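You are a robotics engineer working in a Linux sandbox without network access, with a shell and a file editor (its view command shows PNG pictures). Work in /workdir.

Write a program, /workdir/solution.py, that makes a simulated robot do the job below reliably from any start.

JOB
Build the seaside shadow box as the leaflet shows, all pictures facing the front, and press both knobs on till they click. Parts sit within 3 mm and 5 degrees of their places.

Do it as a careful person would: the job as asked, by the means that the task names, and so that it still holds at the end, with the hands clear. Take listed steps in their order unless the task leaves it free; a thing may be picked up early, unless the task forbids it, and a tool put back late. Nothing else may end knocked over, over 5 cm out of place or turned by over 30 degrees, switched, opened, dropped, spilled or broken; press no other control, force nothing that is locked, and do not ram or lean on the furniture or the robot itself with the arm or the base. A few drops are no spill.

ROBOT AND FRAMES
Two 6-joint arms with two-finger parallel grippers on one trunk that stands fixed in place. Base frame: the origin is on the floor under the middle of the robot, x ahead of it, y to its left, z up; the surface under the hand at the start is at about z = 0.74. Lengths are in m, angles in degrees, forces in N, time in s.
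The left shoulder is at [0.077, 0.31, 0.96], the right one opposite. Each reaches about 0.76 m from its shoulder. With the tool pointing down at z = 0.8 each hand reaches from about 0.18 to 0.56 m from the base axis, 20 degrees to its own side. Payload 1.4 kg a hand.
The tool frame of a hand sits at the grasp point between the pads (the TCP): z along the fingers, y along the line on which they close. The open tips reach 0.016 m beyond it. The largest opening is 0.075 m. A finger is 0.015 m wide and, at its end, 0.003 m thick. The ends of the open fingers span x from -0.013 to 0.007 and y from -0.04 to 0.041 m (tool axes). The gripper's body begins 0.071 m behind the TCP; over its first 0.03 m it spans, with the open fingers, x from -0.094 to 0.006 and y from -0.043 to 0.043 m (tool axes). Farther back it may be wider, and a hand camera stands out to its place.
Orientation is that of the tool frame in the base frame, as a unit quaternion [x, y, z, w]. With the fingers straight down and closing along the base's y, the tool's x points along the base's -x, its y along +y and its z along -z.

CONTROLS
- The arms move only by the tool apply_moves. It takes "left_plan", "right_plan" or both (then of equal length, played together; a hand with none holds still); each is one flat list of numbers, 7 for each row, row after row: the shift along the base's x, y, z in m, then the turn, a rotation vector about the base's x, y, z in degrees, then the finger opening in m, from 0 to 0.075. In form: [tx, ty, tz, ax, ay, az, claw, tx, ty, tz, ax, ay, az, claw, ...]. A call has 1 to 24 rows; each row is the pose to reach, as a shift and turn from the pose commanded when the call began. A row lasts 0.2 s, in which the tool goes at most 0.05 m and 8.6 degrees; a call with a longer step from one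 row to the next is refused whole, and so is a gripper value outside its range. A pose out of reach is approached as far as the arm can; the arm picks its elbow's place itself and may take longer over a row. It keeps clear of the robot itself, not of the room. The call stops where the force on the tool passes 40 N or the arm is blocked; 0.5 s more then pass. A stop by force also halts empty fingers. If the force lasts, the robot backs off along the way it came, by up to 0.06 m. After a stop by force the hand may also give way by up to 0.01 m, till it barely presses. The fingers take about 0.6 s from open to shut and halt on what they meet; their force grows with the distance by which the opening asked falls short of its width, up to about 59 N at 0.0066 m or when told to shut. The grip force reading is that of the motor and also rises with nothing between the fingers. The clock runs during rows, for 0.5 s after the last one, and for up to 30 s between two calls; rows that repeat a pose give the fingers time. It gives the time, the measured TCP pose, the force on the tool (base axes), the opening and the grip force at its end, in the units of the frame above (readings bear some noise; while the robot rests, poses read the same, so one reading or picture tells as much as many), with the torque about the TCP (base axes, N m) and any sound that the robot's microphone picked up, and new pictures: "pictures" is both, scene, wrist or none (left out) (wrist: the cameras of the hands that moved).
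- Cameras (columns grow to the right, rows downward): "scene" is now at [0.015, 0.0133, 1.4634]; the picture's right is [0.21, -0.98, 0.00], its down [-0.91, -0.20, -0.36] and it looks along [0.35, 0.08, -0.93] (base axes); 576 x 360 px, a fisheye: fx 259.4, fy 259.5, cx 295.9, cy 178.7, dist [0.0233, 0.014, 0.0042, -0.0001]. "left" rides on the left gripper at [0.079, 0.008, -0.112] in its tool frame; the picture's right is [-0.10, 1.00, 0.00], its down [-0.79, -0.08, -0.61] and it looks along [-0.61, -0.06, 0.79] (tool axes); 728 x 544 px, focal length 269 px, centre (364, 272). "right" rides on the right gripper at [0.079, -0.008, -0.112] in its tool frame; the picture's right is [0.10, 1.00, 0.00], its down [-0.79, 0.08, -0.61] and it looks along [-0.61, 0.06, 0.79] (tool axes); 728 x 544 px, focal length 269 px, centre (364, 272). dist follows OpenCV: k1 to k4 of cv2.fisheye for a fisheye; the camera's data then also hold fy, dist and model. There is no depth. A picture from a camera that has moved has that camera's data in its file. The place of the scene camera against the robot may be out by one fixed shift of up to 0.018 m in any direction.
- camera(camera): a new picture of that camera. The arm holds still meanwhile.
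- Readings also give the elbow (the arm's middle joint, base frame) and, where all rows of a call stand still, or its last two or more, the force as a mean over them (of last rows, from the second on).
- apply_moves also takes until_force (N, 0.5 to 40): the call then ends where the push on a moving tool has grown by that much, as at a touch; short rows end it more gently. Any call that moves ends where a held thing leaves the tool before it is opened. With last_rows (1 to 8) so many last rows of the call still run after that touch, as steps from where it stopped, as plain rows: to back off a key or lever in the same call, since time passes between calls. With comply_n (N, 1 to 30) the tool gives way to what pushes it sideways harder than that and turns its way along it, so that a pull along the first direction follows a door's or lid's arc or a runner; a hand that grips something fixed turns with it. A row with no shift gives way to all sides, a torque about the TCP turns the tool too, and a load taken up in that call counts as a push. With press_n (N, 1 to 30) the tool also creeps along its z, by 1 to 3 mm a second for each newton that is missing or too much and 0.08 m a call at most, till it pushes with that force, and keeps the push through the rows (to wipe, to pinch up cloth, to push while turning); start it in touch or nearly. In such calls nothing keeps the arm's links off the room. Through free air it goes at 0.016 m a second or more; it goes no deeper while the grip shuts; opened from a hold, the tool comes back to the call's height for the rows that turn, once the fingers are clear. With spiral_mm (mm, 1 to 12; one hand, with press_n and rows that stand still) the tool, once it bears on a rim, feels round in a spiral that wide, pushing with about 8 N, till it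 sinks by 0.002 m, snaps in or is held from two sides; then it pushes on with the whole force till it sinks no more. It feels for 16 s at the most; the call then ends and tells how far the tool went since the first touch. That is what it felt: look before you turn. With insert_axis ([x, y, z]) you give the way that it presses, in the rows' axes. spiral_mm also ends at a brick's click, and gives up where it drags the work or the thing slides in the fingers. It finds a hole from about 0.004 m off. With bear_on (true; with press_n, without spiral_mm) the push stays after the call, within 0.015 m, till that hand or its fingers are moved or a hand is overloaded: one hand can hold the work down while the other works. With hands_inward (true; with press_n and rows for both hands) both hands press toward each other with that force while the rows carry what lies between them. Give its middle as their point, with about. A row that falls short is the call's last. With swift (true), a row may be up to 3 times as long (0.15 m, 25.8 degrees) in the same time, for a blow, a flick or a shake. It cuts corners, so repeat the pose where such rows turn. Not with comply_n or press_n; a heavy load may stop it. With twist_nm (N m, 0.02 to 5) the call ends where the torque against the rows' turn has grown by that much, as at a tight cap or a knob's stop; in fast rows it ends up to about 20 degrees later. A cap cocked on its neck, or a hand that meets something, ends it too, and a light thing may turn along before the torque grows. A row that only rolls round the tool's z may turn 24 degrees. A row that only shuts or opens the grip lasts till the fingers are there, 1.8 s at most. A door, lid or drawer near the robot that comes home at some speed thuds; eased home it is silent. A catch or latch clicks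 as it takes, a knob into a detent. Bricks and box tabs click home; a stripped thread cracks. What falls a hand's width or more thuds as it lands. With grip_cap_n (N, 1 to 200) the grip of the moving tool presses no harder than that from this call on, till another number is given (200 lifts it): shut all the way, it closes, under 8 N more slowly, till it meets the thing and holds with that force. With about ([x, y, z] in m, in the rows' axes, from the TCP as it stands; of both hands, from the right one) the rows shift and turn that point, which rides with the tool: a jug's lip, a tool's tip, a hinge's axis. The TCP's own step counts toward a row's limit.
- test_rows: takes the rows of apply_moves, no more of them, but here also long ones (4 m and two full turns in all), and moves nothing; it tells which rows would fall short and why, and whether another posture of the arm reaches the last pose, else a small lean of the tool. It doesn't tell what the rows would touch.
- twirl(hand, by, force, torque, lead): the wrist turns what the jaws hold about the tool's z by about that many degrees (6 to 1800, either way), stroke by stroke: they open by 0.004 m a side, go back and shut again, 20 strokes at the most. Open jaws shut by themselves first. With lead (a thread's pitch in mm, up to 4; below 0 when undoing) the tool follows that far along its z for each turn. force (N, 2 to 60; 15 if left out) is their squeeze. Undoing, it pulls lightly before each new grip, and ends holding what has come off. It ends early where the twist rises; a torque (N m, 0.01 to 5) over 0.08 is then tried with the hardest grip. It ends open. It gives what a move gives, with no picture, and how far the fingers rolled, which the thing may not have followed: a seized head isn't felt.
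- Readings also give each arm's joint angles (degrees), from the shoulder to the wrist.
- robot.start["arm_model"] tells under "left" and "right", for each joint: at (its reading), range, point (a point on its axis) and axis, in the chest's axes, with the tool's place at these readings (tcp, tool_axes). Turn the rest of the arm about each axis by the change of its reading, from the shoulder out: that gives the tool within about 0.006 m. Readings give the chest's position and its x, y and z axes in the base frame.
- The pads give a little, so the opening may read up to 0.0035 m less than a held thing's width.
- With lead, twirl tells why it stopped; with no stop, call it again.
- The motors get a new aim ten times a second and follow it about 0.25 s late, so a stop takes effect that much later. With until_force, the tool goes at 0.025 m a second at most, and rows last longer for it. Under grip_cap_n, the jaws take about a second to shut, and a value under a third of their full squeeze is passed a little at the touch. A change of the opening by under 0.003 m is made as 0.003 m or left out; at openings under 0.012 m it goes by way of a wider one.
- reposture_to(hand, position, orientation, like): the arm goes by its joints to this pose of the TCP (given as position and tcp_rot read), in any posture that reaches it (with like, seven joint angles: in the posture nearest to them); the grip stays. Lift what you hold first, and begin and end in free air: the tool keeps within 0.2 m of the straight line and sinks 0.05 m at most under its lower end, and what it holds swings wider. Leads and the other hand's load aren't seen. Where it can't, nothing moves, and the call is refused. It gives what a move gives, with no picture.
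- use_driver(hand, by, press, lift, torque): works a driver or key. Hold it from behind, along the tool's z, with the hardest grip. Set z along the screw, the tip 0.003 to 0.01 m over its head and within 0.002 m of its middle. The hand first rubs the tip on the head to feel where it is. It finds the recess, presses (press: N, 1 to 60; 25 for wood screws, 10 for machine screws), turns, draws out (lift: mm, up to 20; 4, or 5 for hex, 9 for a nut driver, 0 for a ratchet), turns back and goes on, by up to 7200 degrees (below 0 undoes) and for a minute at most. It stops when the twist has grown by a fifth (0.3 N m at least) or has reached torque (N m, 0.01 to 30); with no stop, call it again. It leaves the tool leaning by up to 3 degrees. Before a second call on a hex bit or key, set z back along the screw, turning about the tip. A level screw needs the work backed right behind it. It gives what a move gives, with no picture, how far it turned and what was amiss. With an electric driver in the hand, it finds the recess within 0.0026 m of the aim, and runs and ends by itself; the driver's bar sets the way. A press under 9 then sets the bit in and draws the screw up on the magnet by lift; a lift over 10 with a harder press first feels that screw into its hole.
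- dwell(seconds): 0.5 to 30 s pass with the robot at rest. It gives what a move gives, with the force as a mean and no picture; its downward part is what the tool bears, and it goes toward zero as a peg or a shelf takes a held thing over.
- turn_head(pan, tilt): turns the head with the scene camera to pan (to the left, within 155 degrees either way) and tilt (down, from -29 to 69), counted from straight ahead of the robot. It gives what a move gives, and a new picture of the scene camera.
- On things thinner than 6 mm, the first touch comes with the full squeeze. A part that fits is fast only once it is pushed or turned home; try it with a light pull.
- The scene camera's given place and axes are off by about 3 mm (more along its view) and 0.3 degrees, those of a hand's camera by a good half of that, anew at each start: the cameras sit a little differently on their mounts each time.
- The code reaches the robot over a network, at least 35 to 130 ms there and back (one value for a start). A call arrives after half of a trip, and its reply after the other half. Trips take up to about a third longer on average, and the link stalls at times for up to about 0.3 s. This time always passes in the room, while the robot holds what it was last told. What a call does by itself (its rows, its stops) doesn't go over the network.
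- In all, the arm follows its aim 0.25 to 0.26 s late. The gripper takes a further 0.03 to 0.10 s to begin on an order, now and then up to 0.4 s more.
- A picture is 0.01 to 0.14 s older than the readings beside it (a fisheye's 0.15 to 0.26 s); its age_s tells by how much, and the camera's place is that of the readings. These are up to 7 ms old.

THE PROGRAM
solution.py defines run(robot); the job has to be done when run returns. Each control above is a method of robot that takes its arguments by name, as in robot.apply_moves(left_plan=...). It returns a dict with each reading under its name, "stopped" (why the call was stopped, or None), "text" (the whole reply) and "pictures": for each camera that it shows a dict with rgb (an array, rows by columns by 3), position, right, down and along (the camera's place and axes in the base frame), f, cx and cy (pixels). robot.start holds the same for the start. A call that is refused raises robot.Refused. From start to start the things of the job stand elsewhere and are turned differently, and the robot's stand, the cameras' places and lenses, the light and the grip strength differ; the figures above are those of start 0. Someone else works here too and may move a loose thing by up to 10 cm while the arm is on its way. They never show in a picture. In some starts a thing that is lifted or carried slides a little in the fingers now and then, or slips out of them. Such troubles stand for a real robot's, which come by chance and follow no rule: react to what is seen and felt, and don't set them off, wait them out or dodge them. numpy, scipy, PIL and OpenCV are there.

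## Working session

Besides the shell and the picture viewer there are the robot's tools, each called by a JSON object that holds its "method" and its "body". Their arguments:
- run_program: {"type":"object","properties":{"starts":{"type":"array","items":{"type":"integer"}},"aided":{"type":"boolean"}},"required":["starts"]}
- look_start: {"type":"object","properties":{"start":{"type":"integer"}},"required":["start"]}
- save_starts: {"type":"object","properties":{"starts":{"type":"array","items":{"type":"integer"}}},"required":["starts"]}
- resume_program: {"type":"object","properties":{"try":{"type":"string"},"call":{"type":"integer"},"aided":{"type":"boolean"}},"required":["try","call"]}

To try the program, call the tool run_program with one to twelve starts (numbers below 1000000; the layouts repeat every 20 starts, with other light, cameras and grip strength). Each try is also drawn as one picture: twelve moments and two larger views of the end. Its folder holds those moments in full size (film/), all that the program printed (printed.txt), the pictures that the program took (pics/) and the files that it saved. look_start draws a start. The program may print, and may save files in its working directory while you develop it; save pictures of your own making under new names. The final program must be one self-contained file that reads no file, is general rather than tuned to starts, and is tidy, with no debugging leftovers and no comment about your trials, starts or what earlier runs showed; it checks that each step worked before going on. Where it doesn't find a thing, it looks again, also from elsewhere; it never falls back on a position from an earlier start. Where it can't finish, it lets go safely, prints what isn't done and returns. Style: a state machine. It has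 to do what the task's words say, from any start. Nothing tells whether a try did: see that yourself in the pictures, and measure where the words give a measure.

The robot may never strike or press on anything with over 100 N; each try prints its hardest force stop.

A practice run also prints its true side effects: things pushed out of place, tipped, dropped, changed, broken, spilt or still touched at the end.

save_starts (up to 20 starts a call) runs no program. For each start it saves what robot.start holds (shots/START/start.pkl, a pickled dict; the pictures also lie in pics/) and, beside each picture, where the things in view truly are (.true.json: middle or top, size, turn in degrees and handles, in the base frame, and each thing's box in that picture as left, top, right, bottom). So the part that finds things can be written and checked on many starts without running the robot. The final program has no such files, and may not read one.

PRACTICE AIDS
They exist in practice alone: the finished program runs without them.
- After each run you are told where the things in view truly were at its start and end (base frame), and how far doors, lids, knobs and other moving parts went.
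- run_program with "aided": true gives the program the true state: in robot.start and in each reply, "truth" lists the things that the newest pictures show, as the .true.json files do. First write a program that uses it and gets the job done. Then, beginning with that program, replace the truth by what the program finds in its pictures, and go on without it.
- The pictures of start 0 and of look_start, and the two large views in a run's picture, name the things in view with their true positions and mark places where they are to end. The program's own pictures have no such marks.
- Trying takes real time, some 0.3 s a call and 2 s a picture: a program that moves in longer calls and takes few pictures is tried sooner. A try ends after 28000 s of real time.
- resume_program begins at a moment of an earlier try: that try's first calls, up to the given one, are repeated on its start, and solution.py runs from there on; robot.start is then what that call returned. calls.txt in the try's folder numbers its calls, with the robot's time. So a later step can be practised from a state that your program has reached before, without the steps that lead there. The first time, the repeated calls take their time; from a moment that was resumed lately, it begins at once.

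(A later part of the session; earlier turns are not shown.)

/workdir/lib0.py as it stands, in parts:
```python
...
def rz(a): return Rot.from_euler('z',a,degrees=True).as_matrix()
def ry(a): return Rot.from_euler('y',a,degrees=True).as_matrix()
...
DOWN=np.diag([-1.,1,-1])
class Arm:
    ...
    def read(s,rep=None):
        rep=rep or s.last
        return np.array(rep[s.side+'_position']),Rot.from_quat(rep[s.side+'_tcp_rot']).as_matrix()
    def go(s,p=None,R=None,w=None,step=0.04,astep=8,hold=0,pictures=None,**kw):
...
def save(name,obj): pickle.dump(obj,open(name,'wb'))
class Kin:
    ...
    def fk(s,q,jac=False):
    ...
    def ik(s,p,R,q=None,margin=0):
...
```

View /workdir/v/a.png

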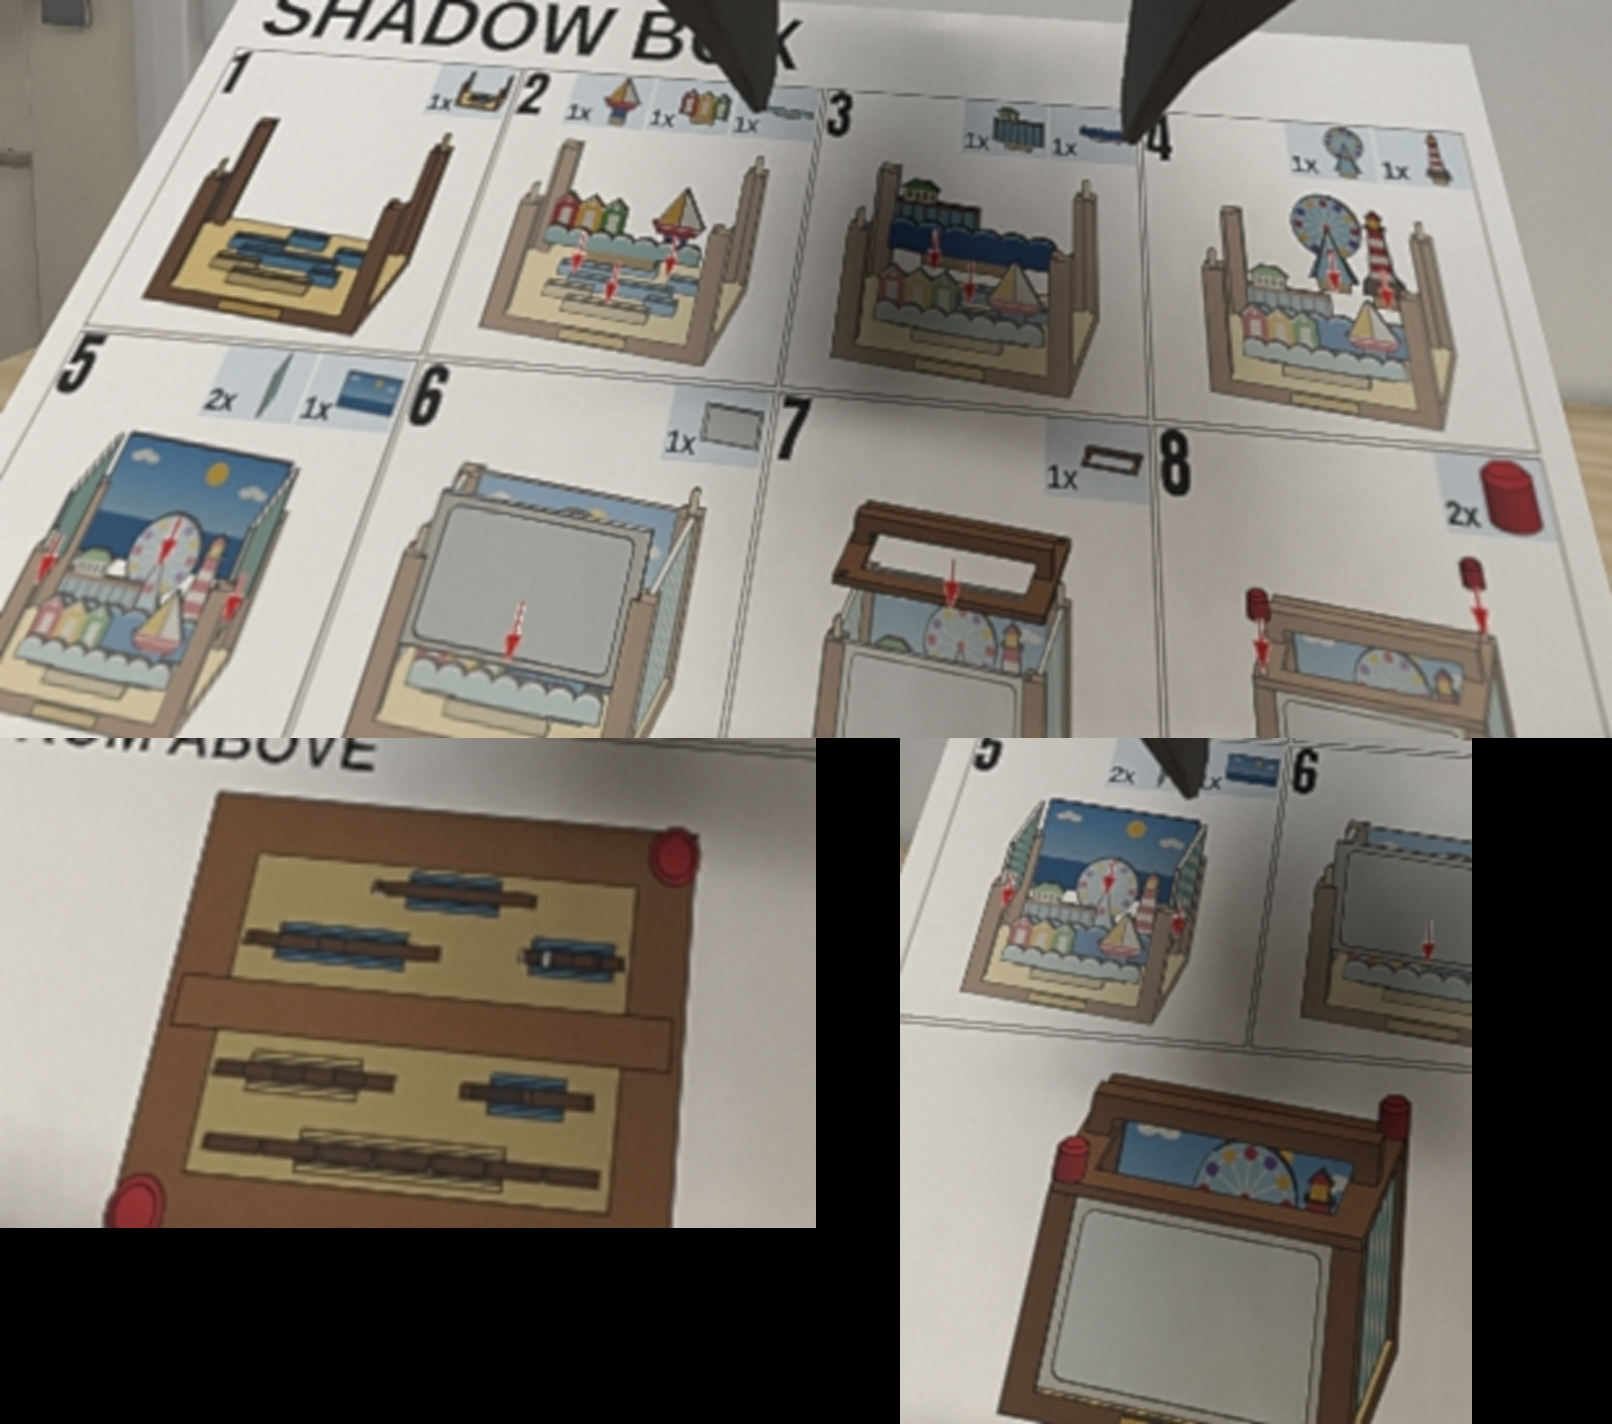

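```bash
cd /workdir; cat > dev/e3.py <<'E'
def run(robot):
    R=Arm(robot,'right');L=Arm(robot,'left');KR=Kin(robot.start,'right');KL=Kin(robot.start,'left')
    out=[]
    def shot(a,p,Rm,pic='wrist'):
        K=KR if a is R else KL
        if K.ik(np.array(p),Rm,margin=2)[1]>1e-3: print('unreach',p);return
        rep=a.go(p,Rm,hold=2,pictures=pic)
        if pic:out.append(rep)
    shot(L,[0.3,0.35,0.95],DOWN,None)
    c=np.array([0.378,-0.082,0])
    for yaw,tilt,d,z in((21,0,0.05,0.90),(21,20,0.0,0.90),(21,0,0.01,0.80),(21,0,-0.03,0.80),(21,-20,-0.11,0.80),(21,-30,-0.09,0.89),(90,0,0.02,0.89),(111,0,0.0,0.80),(60,0,0.03,0.89),(-20,0,0.04,0.89),(-69,0,0.04,0.89),(-69,0,0,0.80)):
        p=c+rz(yaw)@[d,0,z]
        if R.p[2]<0.88: shot(R,[R.p[0],R.p[1],0.9],R.R,None)
        if z<0.88: shot(R,[p[0],p[1],0.9],rz(yaw)@ry(tilt)@DOWN,None)
        if z<0.88 and abs(yaw-21)>1 or (z<0.88 and tilt==0): p[2]=0.83
        shot(R,p,rz(yaw)@ry(tilt)@DOWN)
    shot(R,[R.p[0],R.p[1],0.9],R.R,None)
    shot(R,[0.33,-0.3,0.9],DOWN)
    shot(R,[0.33,-0.3,0.82],DOWN)
    shot(R,[0.30,-0.3,0.82],rz(90)@DOWN)
    shot(R,[0.33,-0.5,0.82],DOWN)
    shot(R,[0.33,-0.52,0.78],DOWN)
    shot(R,[0.33,-0.4,0.87],DOWN,None)
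    shot(R,[0.43,-0.4,0.87],DOWN)
    shot(R,[0.43,-0.42,0.87],rz(90)@DOWN)
    shot(R,[0.43,-0.36,0.87],rz(-90)@DOWN)
    shot(R,[0.3,-0.4,0.95],DOWN,None)
    shot(L,[0.40,0.19,0.92],DOWN)
    shot(L,[0.26,0.25,0.83],ry(-15)@DOWN)
    shot(L,[0.26,0.10,0.84],ry(-15)@DOWN)
    shot(L,[0.33,0.13,0.87],ry(-15)@DOWN)
    shot(L,[0.33,0.25,0.87],ry(-15)@DOWN)
    shot(L,[0.42,0.2,0.87],DOWN)
    shot(L,[0.35,0.14,0.87],rz(-90)@DOWN)
    shot(L,[0.35,0.24,0.87],rz(90)@DOWN)
    shot(L,[0.35,0.14,0.87],rz(-135)@DOWN)
    save('out.pkl',out)
E
cat lib0.py dev/e3.py > solution.py
```

```text
(no output)
```

{"method": "run_program", "body": {"starts": [2], "aided": true}}

```text
start 2: the program ran to its end; ended at 88 s after 43 calls; force stops 0; side effects: none; picture: runs/005_start2/film.png
truly, at the start (base frame, m): shadow box frame middle [0.378, -0.082, 0.8], turned -69.0 degrees; surf cutout middle [0.231, 0.247, 0.76], turned -88.0 degrees; beach hut cutout middle [0.236, 0.1, 0.77], turned -88.0 degrees; boat cutout middle [0.291, 0.102, 0.778], turned -88.0 degrees; wave cutout middle [0.286, 0.249, 0.765], turned -88.0 degrees; pier cutout middle [0.346, 0.264, 0.778], turned -88.0 degrees; lighthouse cutout middle [0.351, 0.094, 0.791], turned -88.0 degrees; big wheel cutout middle [0.349, 0.174, 0.791], turned -88.0 degrees; striped side panel middle [0.421, 0.257, 0.792], turned -88.0 degrees; striped side panel middle [0.425, 0.125, 0.792], turned -88.0 degrees; sky panel middle [0.456, -0.392, 0.792], turned -92.0 degrees; clear pane middle [0.401, -0.39, 0.792], turned -92.0 degrees; top frame middle [0.294, -0.301, 0.761], turned -179.0 degrees; corner knob middle [0.309, -0.524, 0.756], turned -21.0 degrees; corner knob middle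 [0.417, -0.527, 0.756], turned -94.0 degrees; cutout board middle [0.338, 0.188, 0.75], turned -88.0 degrees
truly, at the end (base frame, m): shadow box frame middle [0.378, -0.082, 0.8], turned -69.0 degrees; surf cutout middle [0.231, 0.247, 0.76], turned -88.0 degrees; beach hut cutout middle [0.236, 0.1, 0.77], turned -88.0 degrees; boat cutout middle [0.291, 0.102, 0.778], turned -88.0 degrees; wave cutout middle [0.286, 0.249, 0.765], turned -88.0 degrees; pier cutout middle [0.346, 0.264, 0.778], turned -88.0 degrees; lighthouse cutout middle [0.351, 0.094, 0.791], turned -88.0 degrees; big wheel cutout middle [0.349, 0.174, 0.791], turned -88.0 degrees; striped side panel middle [0.421, 0.257, 0.792], turned -88.0 degrees; striped side panel middle [0.425, 0.125, 0.792], turned -88.0 degrees; sky panel middle [0.456, -0.392, 0.792], turned -92.0 degrees; clear pane middle [0.403, -0.39, 0.793], turned -92.0 degrees; top frame middle [0.294, -0.301, 0.761], turned -179.0 degrees; corner knob middle [0.309, -0.524, 0.756], turned -21.0 degrees; corner knob middle [0.417, -0.527, 0.756], turned -94.0 degrees; cutout board middle [0.338, 0.188, 0.75], turned -88.0 degrees
unreach [ 0.378 -0.082  0.9  ]
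```

```bash
cd /workdir; cat > mont.py <<'E'
import pickle,cv2,numpy as np,sys
def pics(path):
    o=pickle.load(open(path,'rb'))
    return [c for r in o for c in r['pictures'].values()]
def mont(ims,nc=2,out='v/a.png',sc=1,labels=None):
    ims=[np.ascontiguousarray(i) for i in ims]
    if sc!=1: ims=[cv2.resize(i,None,fx=sc,fy=sc,interpolation=cv2.INTER_CUBIC if sc>1 else cv2.INTER_AREA) for i in ims]
    h=max(i.shape[0] for i in ims);w=max(i.shape[1] for i in ims)
    g=np.zeros((h*((len(ims)+nc-1)//nc),w*nc,3),np.uint8)
    for k,i in enumerate(ims):
        if i.ndim==2:i=np.dstack([i]*3)
        g[k//nc*h:k//nc*h+i.shape[0],k%nc*w:k%nc*w+i.shape[1]]=i
        if labels is not None: cv2.putText(g,str(labels[k]),(k%nc*w+4,k//nc*h+16),0,0.55,(255,255,0),2)
    cv2.imwrite(out,g[...,::-1])
if __name__=='__main__':
    P=pics(sys.argv[1]);idx=[int(a) for a in sys.argv[2].split(',')];print(len(P))
    mont([P[i]['rgb'][::-1,::-1][170:] for i in idx],labels=idx)
E
python3 mont.py runs/005_start2/out.pkl 0,1,2,3,4,5,6,7
```

```text
28
```

View /workdir/v/a.png

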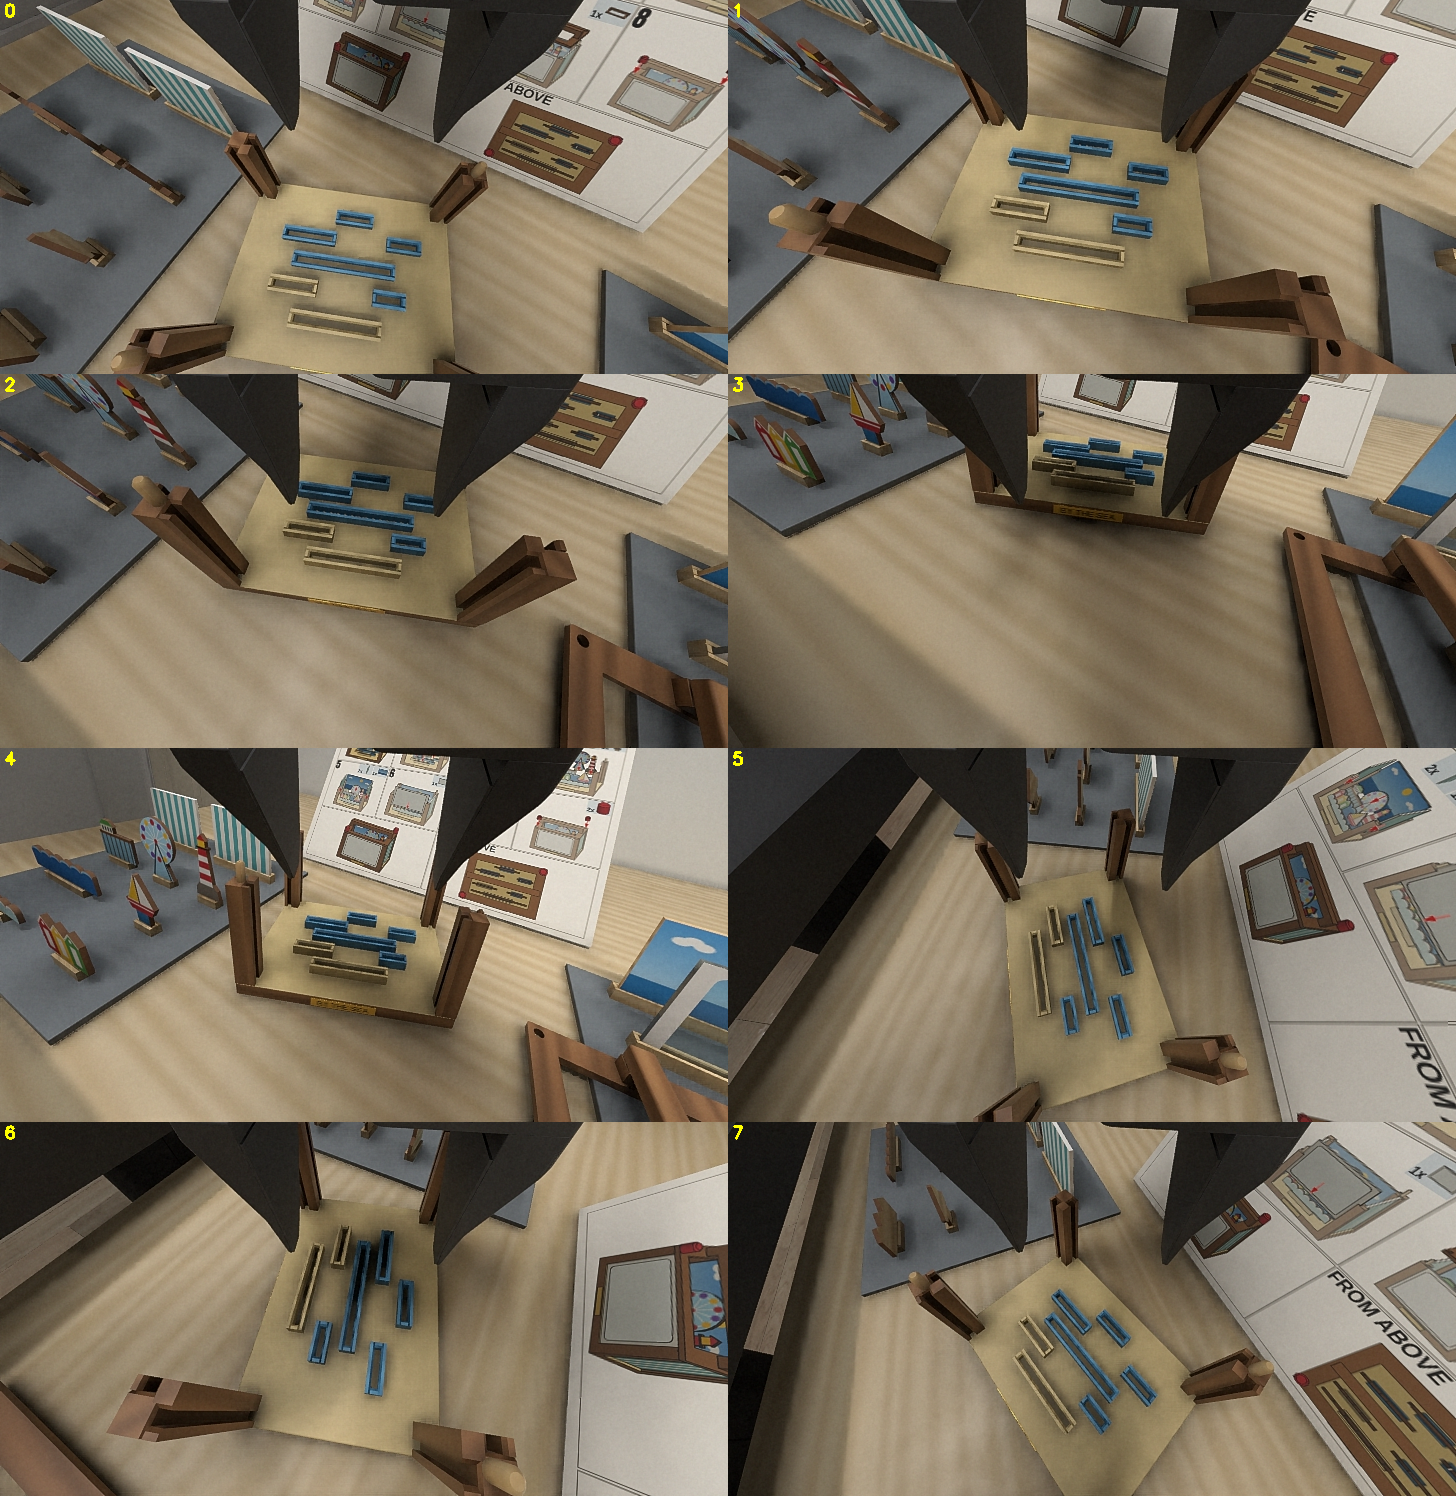

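```bash
cd /workdir; python3 mont.py runs/005_start2/out.pkl 11,12,13,14,15,16,17,18; cp v/a.png v/b.png;  python3 mont.py runs/005_start2/out.pkl 19,20,21,22,23,24,25,27
```

```text
28
28
```

View /workdir/v/b.png

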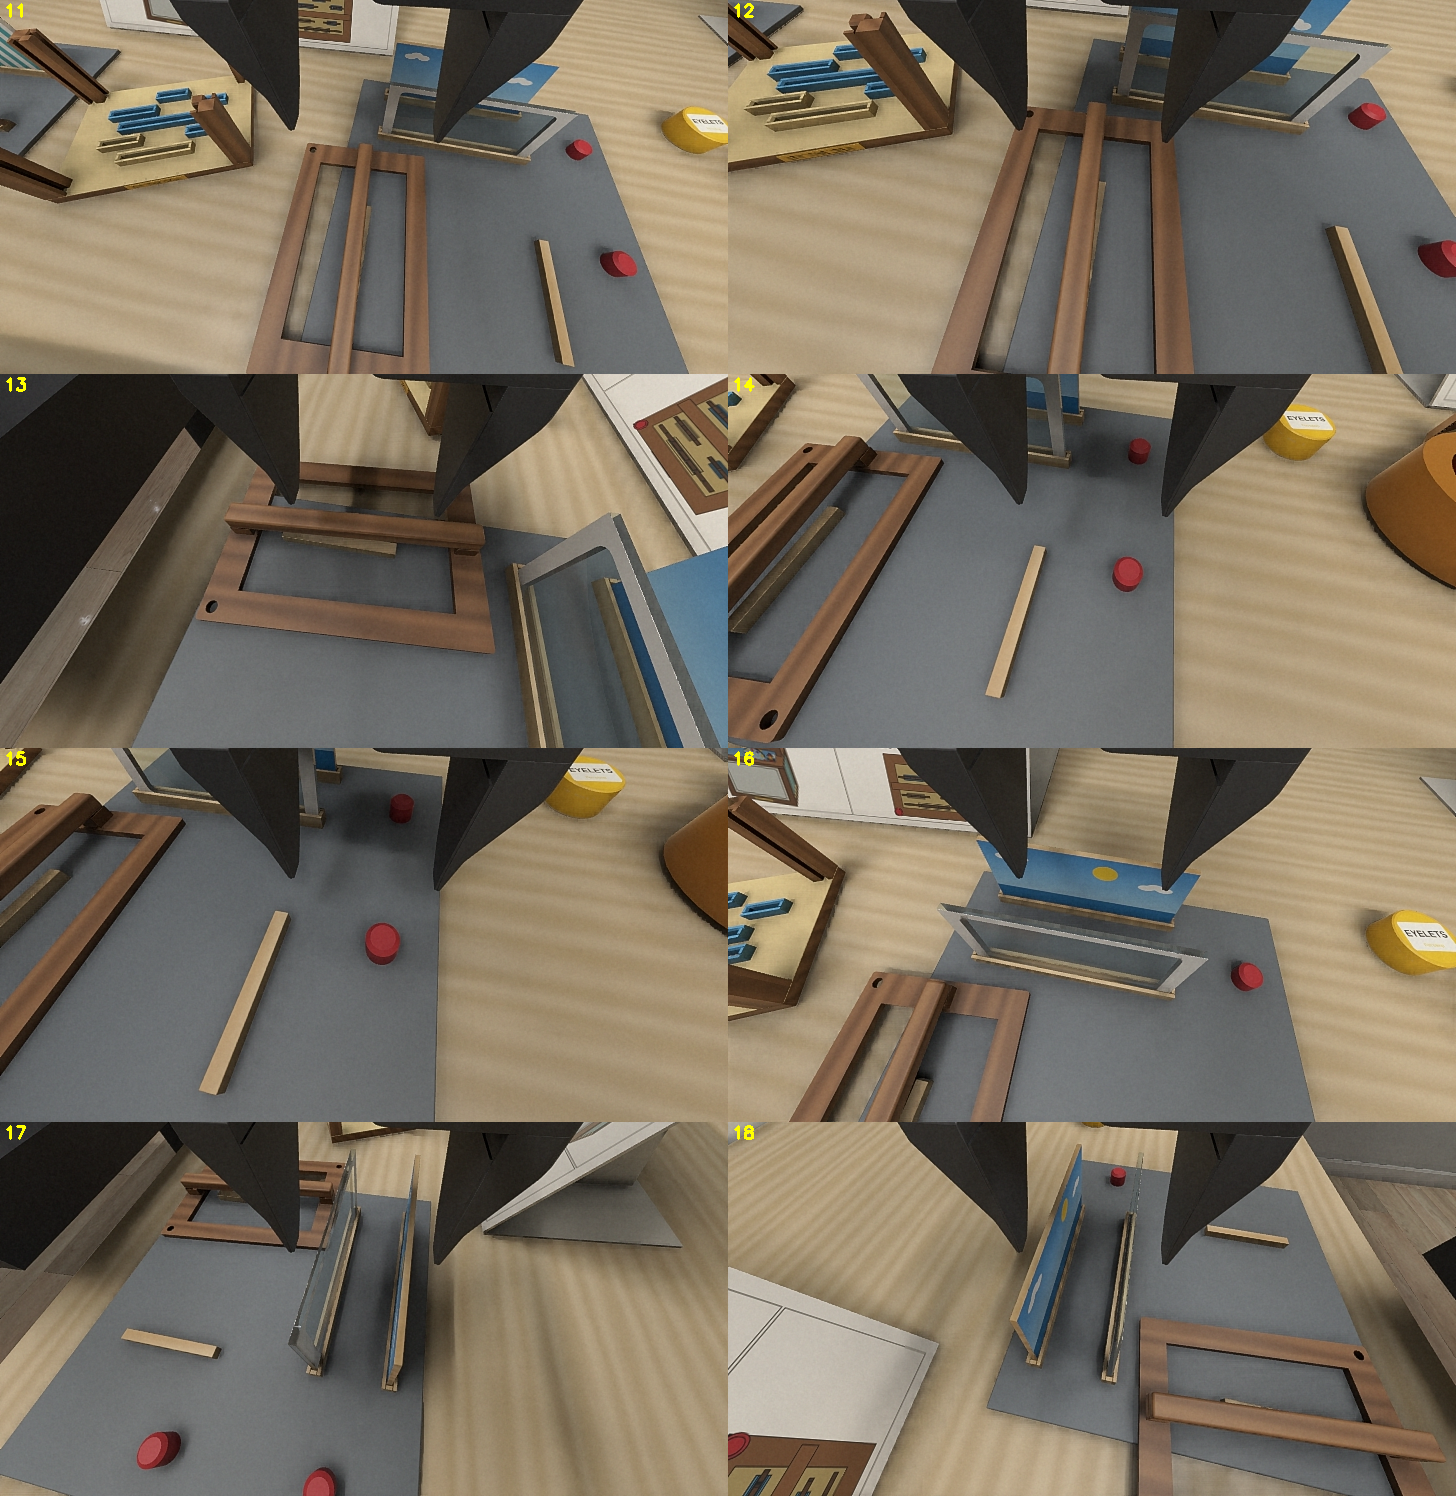

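View /workdir/v/a.png

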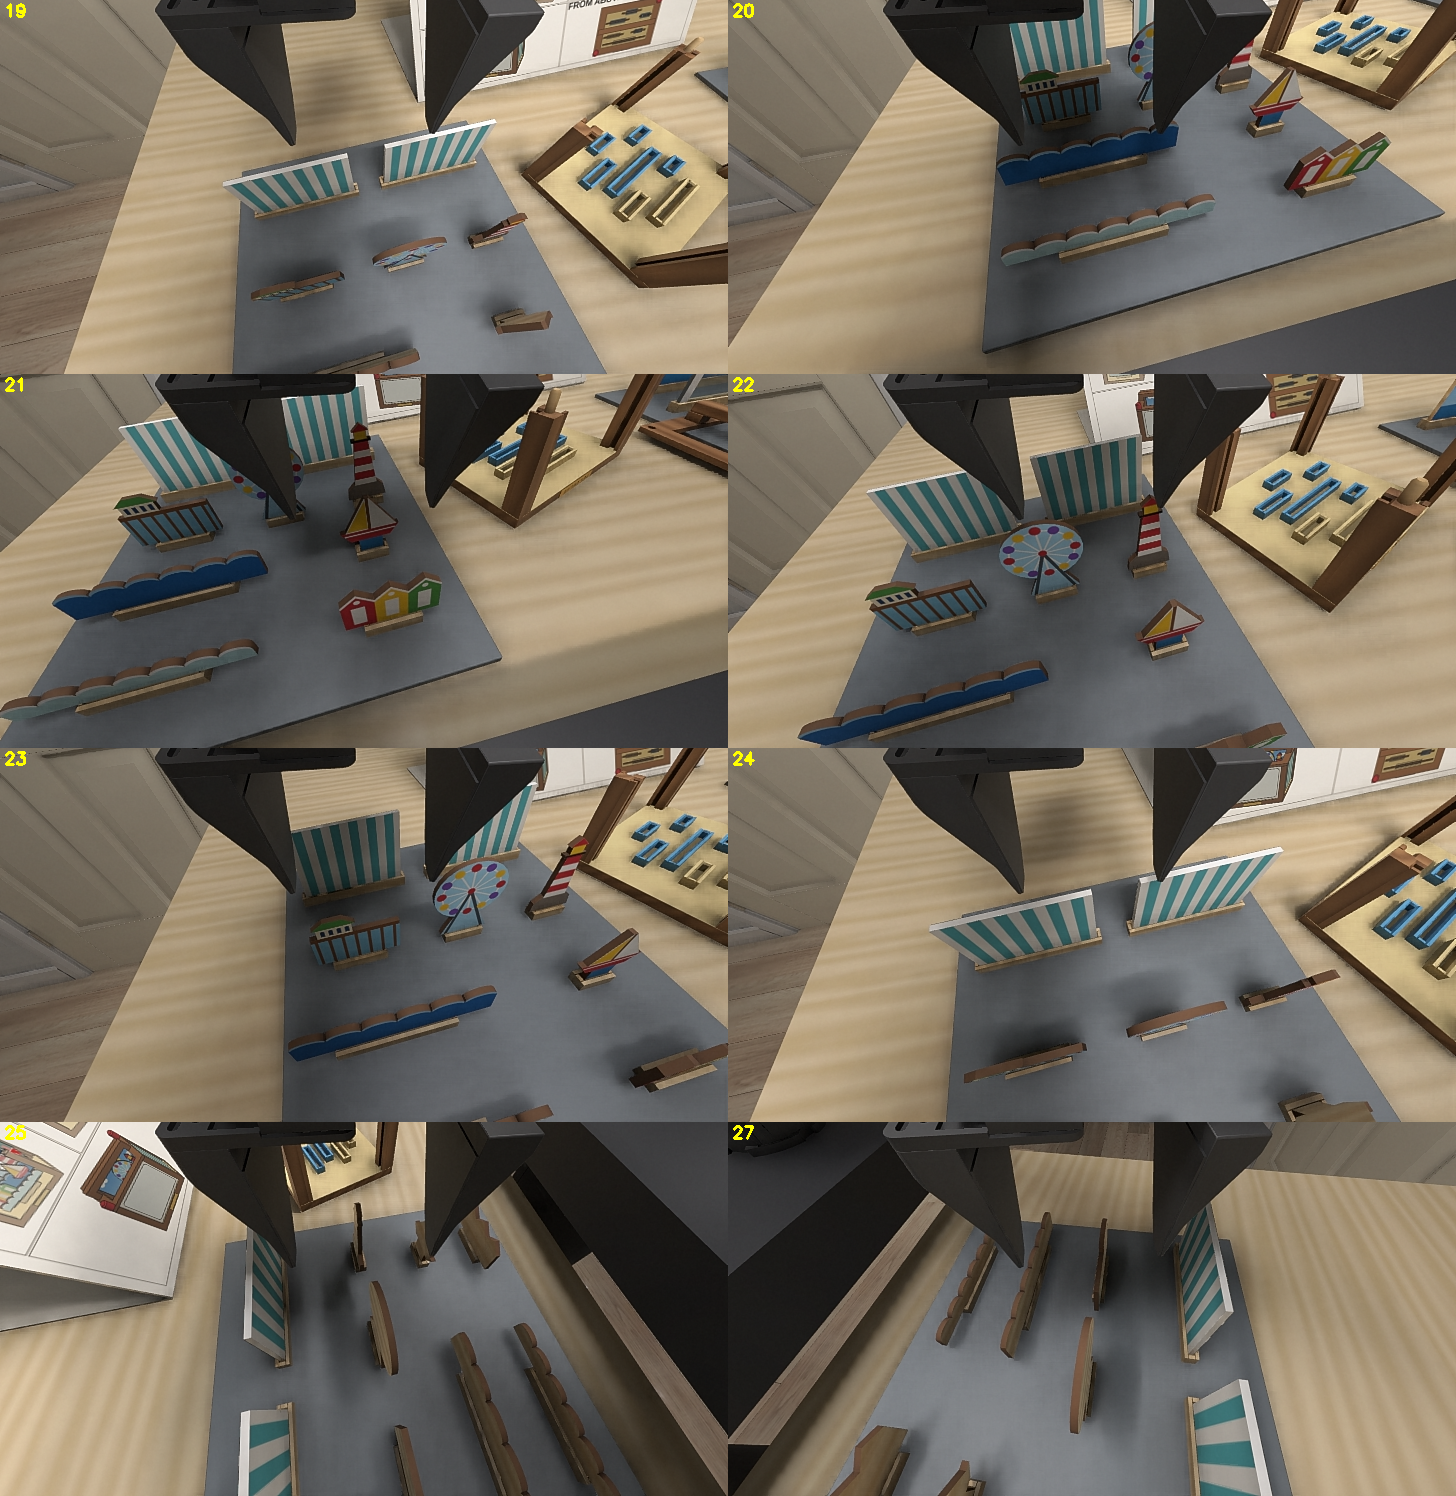

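```bash
cd /workdir; python3 -c "
from mont import *
P=pics('runs/005_start2/out.pkl')
I=[p['rgb'][::-1,::-1] for p in P]
def z(i,x0,y0,x1,y1,s): return cv2.resize(I[i][y0:y1,x0:x1],None,fx=s,fy=s,interpolation=cv2.INTER_CUBIC)
mont([z(6,270,260,430,450,4.5),z(1,240,290,420,450,4.2),z(6,95,400,275,500,4.2),z(6,400,455,540,544,5.4)])
"
```

```text
(no output)
```

View /workdir/v/a.png

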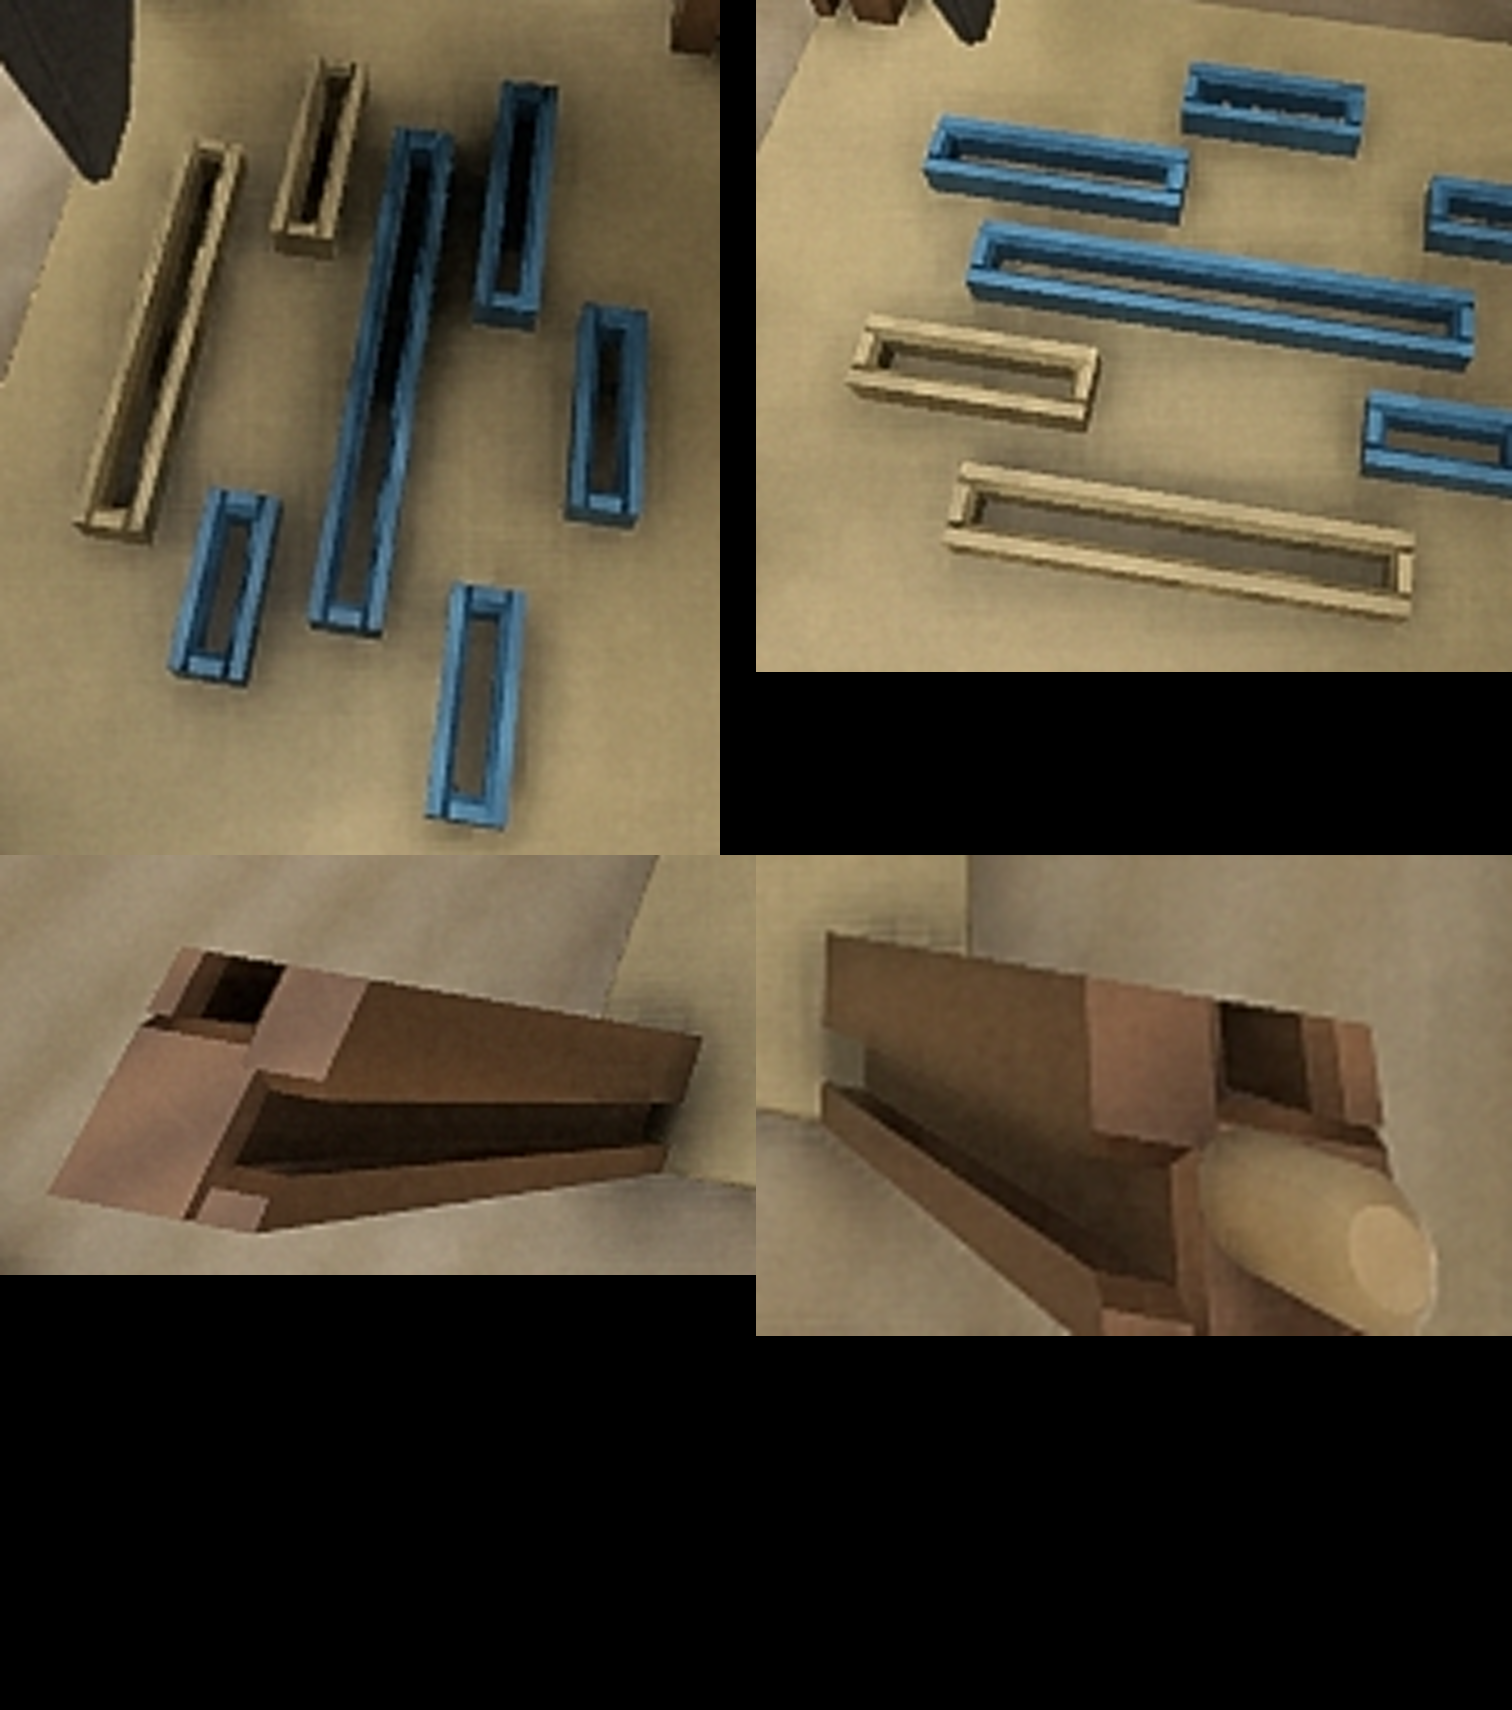

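```bash
cd /workdir; cat > dev/e4.py <<'E'
import time
def run(robot):
    R=Arm(robot,'right');L=Arm(robot,'left');KR=Kin(robot.start,'right');KL=Kin(robot.start,'left')
    out=[];log=[]
    t0=time.time()
    R.go([0.3,-0.35,0.95],DOWN)
    p0=np.array([0.36,0.0,0.90]);R0=rz(-90)@DOWN
    L.go(p0,R0,hold=3)
    q0=KL.ik(p0,R0)[0]
    def gq(q,hold=1,tag=''):
        p,Rm=KL.fk(q);rep=L.go(p,Rm,hold=hold)
        log.append((tag,q.copy(),np.array(rep['left_joint angles'])[KL.k],L.read(),rep['left_contact_force'],rep['time']))
    for j in range(6):
        for a in [0.25,0.5,0.75,1,1.25,1.5,2,2.5,2,1.5,1,0.5,0.25,0,-0.25,-0.5,-1,-1.5,-2,-2.5,0]:
            q=q0.copy();q[j]+=a;gq(q,tag='j%d'%j)
    print('t',time.time()-t0)
    rng=np.random.default_rng(0)
    for k in range(30): gq(q0+rng.normal(0,1.5,6),tag='r')
    for k in range(5):
        rep=robot.dwell(seconds=2);print(rep['left_joint angles'],rep['left_position'])
    print('t',time.time()-t0)
    L.go([0.30,0.0,0.95],rz(-60)@ry(25)@DOWN)
    for w in (0.075,0.05,0.025,0.004,0.0):
        out.append(L.go(w=w,hold=4,pictures='wrist'))
    L.go([0.30,0.3,0.95],DOWN,w=0.075)
    R.go([0.30,0.0,0.95],rz(60)@ry(25)@DOWN)
    for w in (0.075,0.05,0.025,0.004,0.0):
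        out.append(R.go(w=w,hold=4,pictures='wrist'))
    print('t',time.time()-t0)
    R.go([0.30,-0.15,0.95],rz(90)@ry(-45)@DOWN,w=0.075)
    for yaw,w in((0,0.075),(0,0.004),(-90,0.004),(-90,0.04),(-135,0.02),(-45,0.02),(70,0.02)):
        L.go([0.32,0.01,0.90],rz(yaw)@DOWN,w=w,hold=3)
        rep=robot.camera(camera='right');out.append(rep)
    print('t',time.time()-t0)
    print(rep['text'])
    save('out.pkl',out);save('log.pkl',log)
E
cat lib0.py dev/e4.py > solution.py
```

```text
(no output)
```

{"method": "run_program", "body": {"starts": [10]}}

```text
start 10: the program ran to its end; ended at 218 s after 191 calls; force stops 0; side effects: none; picture: runs/006_start10/film.png
truly, at the start (base frame, m): shadow box frame middle [0.469, -0.1, 0.8], turned 57.0 degrees; surf cutout middle [0.373, 0.266, 0.76], turned -89.0 degrees; beach hut cutout middle [0.375, 0.119, 0.77], turned -89.0 degrees; boat cutout middle [0.43, 0.12, 0.778], turned -89.0 degrees; wave cutout middle [0.428, 0.267, 0.765], turned -89.0 degrees; pier cutout middle [0.488, 0.28, 0.778], turned -89.0 degrees; lighthouse cutout middle [0.49, 0.11, 0.791], turned -89.0 degrees; big wheel cutout middle [0.489, 0.19, 0.791], turned -89.0 degrees; striped side panel middle [0.563, 0.272, 0.792], turned -89.0 degrees; striped side panel middle [0.565, 0.14, 0.792], turned -89.0 degrees; sky panel middle [0.576, -0.397, 0.792], turned -88.0 degrees; clear pane middle [0.521, -0.398, 0.792], turned -88.0 degrees; top frame middle [0.4, -0.326, 0.761], turned 77.0 degrees; corner knob middle [0.379, -0.537, 0.756], turned -88.0 degrees; corner knob middle [0.489, -0.516, 0.756], turned 39.0 degrees; panel board middle [0.461, -0.43, 0.75], turned -88.0 degrees
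truly, at the end (base frame, m): shadow box frame middle [0.469, -0.1, 0.8], turned 57.0 degrees; surf cutout middle [0.373, 0.266, 0.76], turned -89.0 degrees; beach hut cutout middle [0.375, 0.119, 0.77], turned -89.0 degrees; boat cutout middle [0.43, 0.12, 0.778], turned -89.0 degrees; wave cutout middle [0.428, 0.267, 0.765], turned -89.0 degrees; pier cutout middle [0.488, 0.28, 0.778], turned -89.0 degrees; lighthouse cutout middle [0.49, 0.11, 0.791], turned -89.0 degrees; big wheel cutout middle [0.489, 0.19, 0.791], turned -89.0 degrees; striped side panel middle [0.563, 0.272, 0.792], turned -89.0 degrees; striped side panel middle [0.565, 0.14, 0.792], turned -89.0 degrees; sky panel middle [0.576, -0.397, 0.792], turned -88.0 degrees; clear pane middle [0.521, -0.398, 0.792], turned -88.0 degrees; top frame middle [0.4, -0.326, 0.761], turned 77.0 degrees; corner knob middle [0.379, -0.537, 0.756], turned -88.0 degrees; cutout board middle [0.479, 0.205, 0.75], turned -89.0 degrees; panel board middle [0.461, -0.43, 0.75], turned -88.0 degrees
t 93.61999344825745
[50.0, 44.8, 0.0, 59.9, 75.6, 87.5, -41.3] [0.3491, -0.0106, 0.9015]
[50.0, 44.8, 0.0, 59.9, 75.6, 87.5, -41.3] [0.3493, -0.0106, 0.9018]
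[49.9, 44.8, 0.0, 59.9, 75.6, 87.5, -41.3] [0.3495, -0.0105, 0.9019]
[49.9, 44.8, 0.0, 59.8, 75.6, 87.5, -41.3] [0.3496, -0.0105, 0.9022]
[49.9, 44.8, 0.0, 59.8, 75.6, 87.5, -41.3] [0.3498, -0.0106, 0.9024]
t 125.91376495361328
t 148.6360342502594
t 168.83641529083252
taken
```

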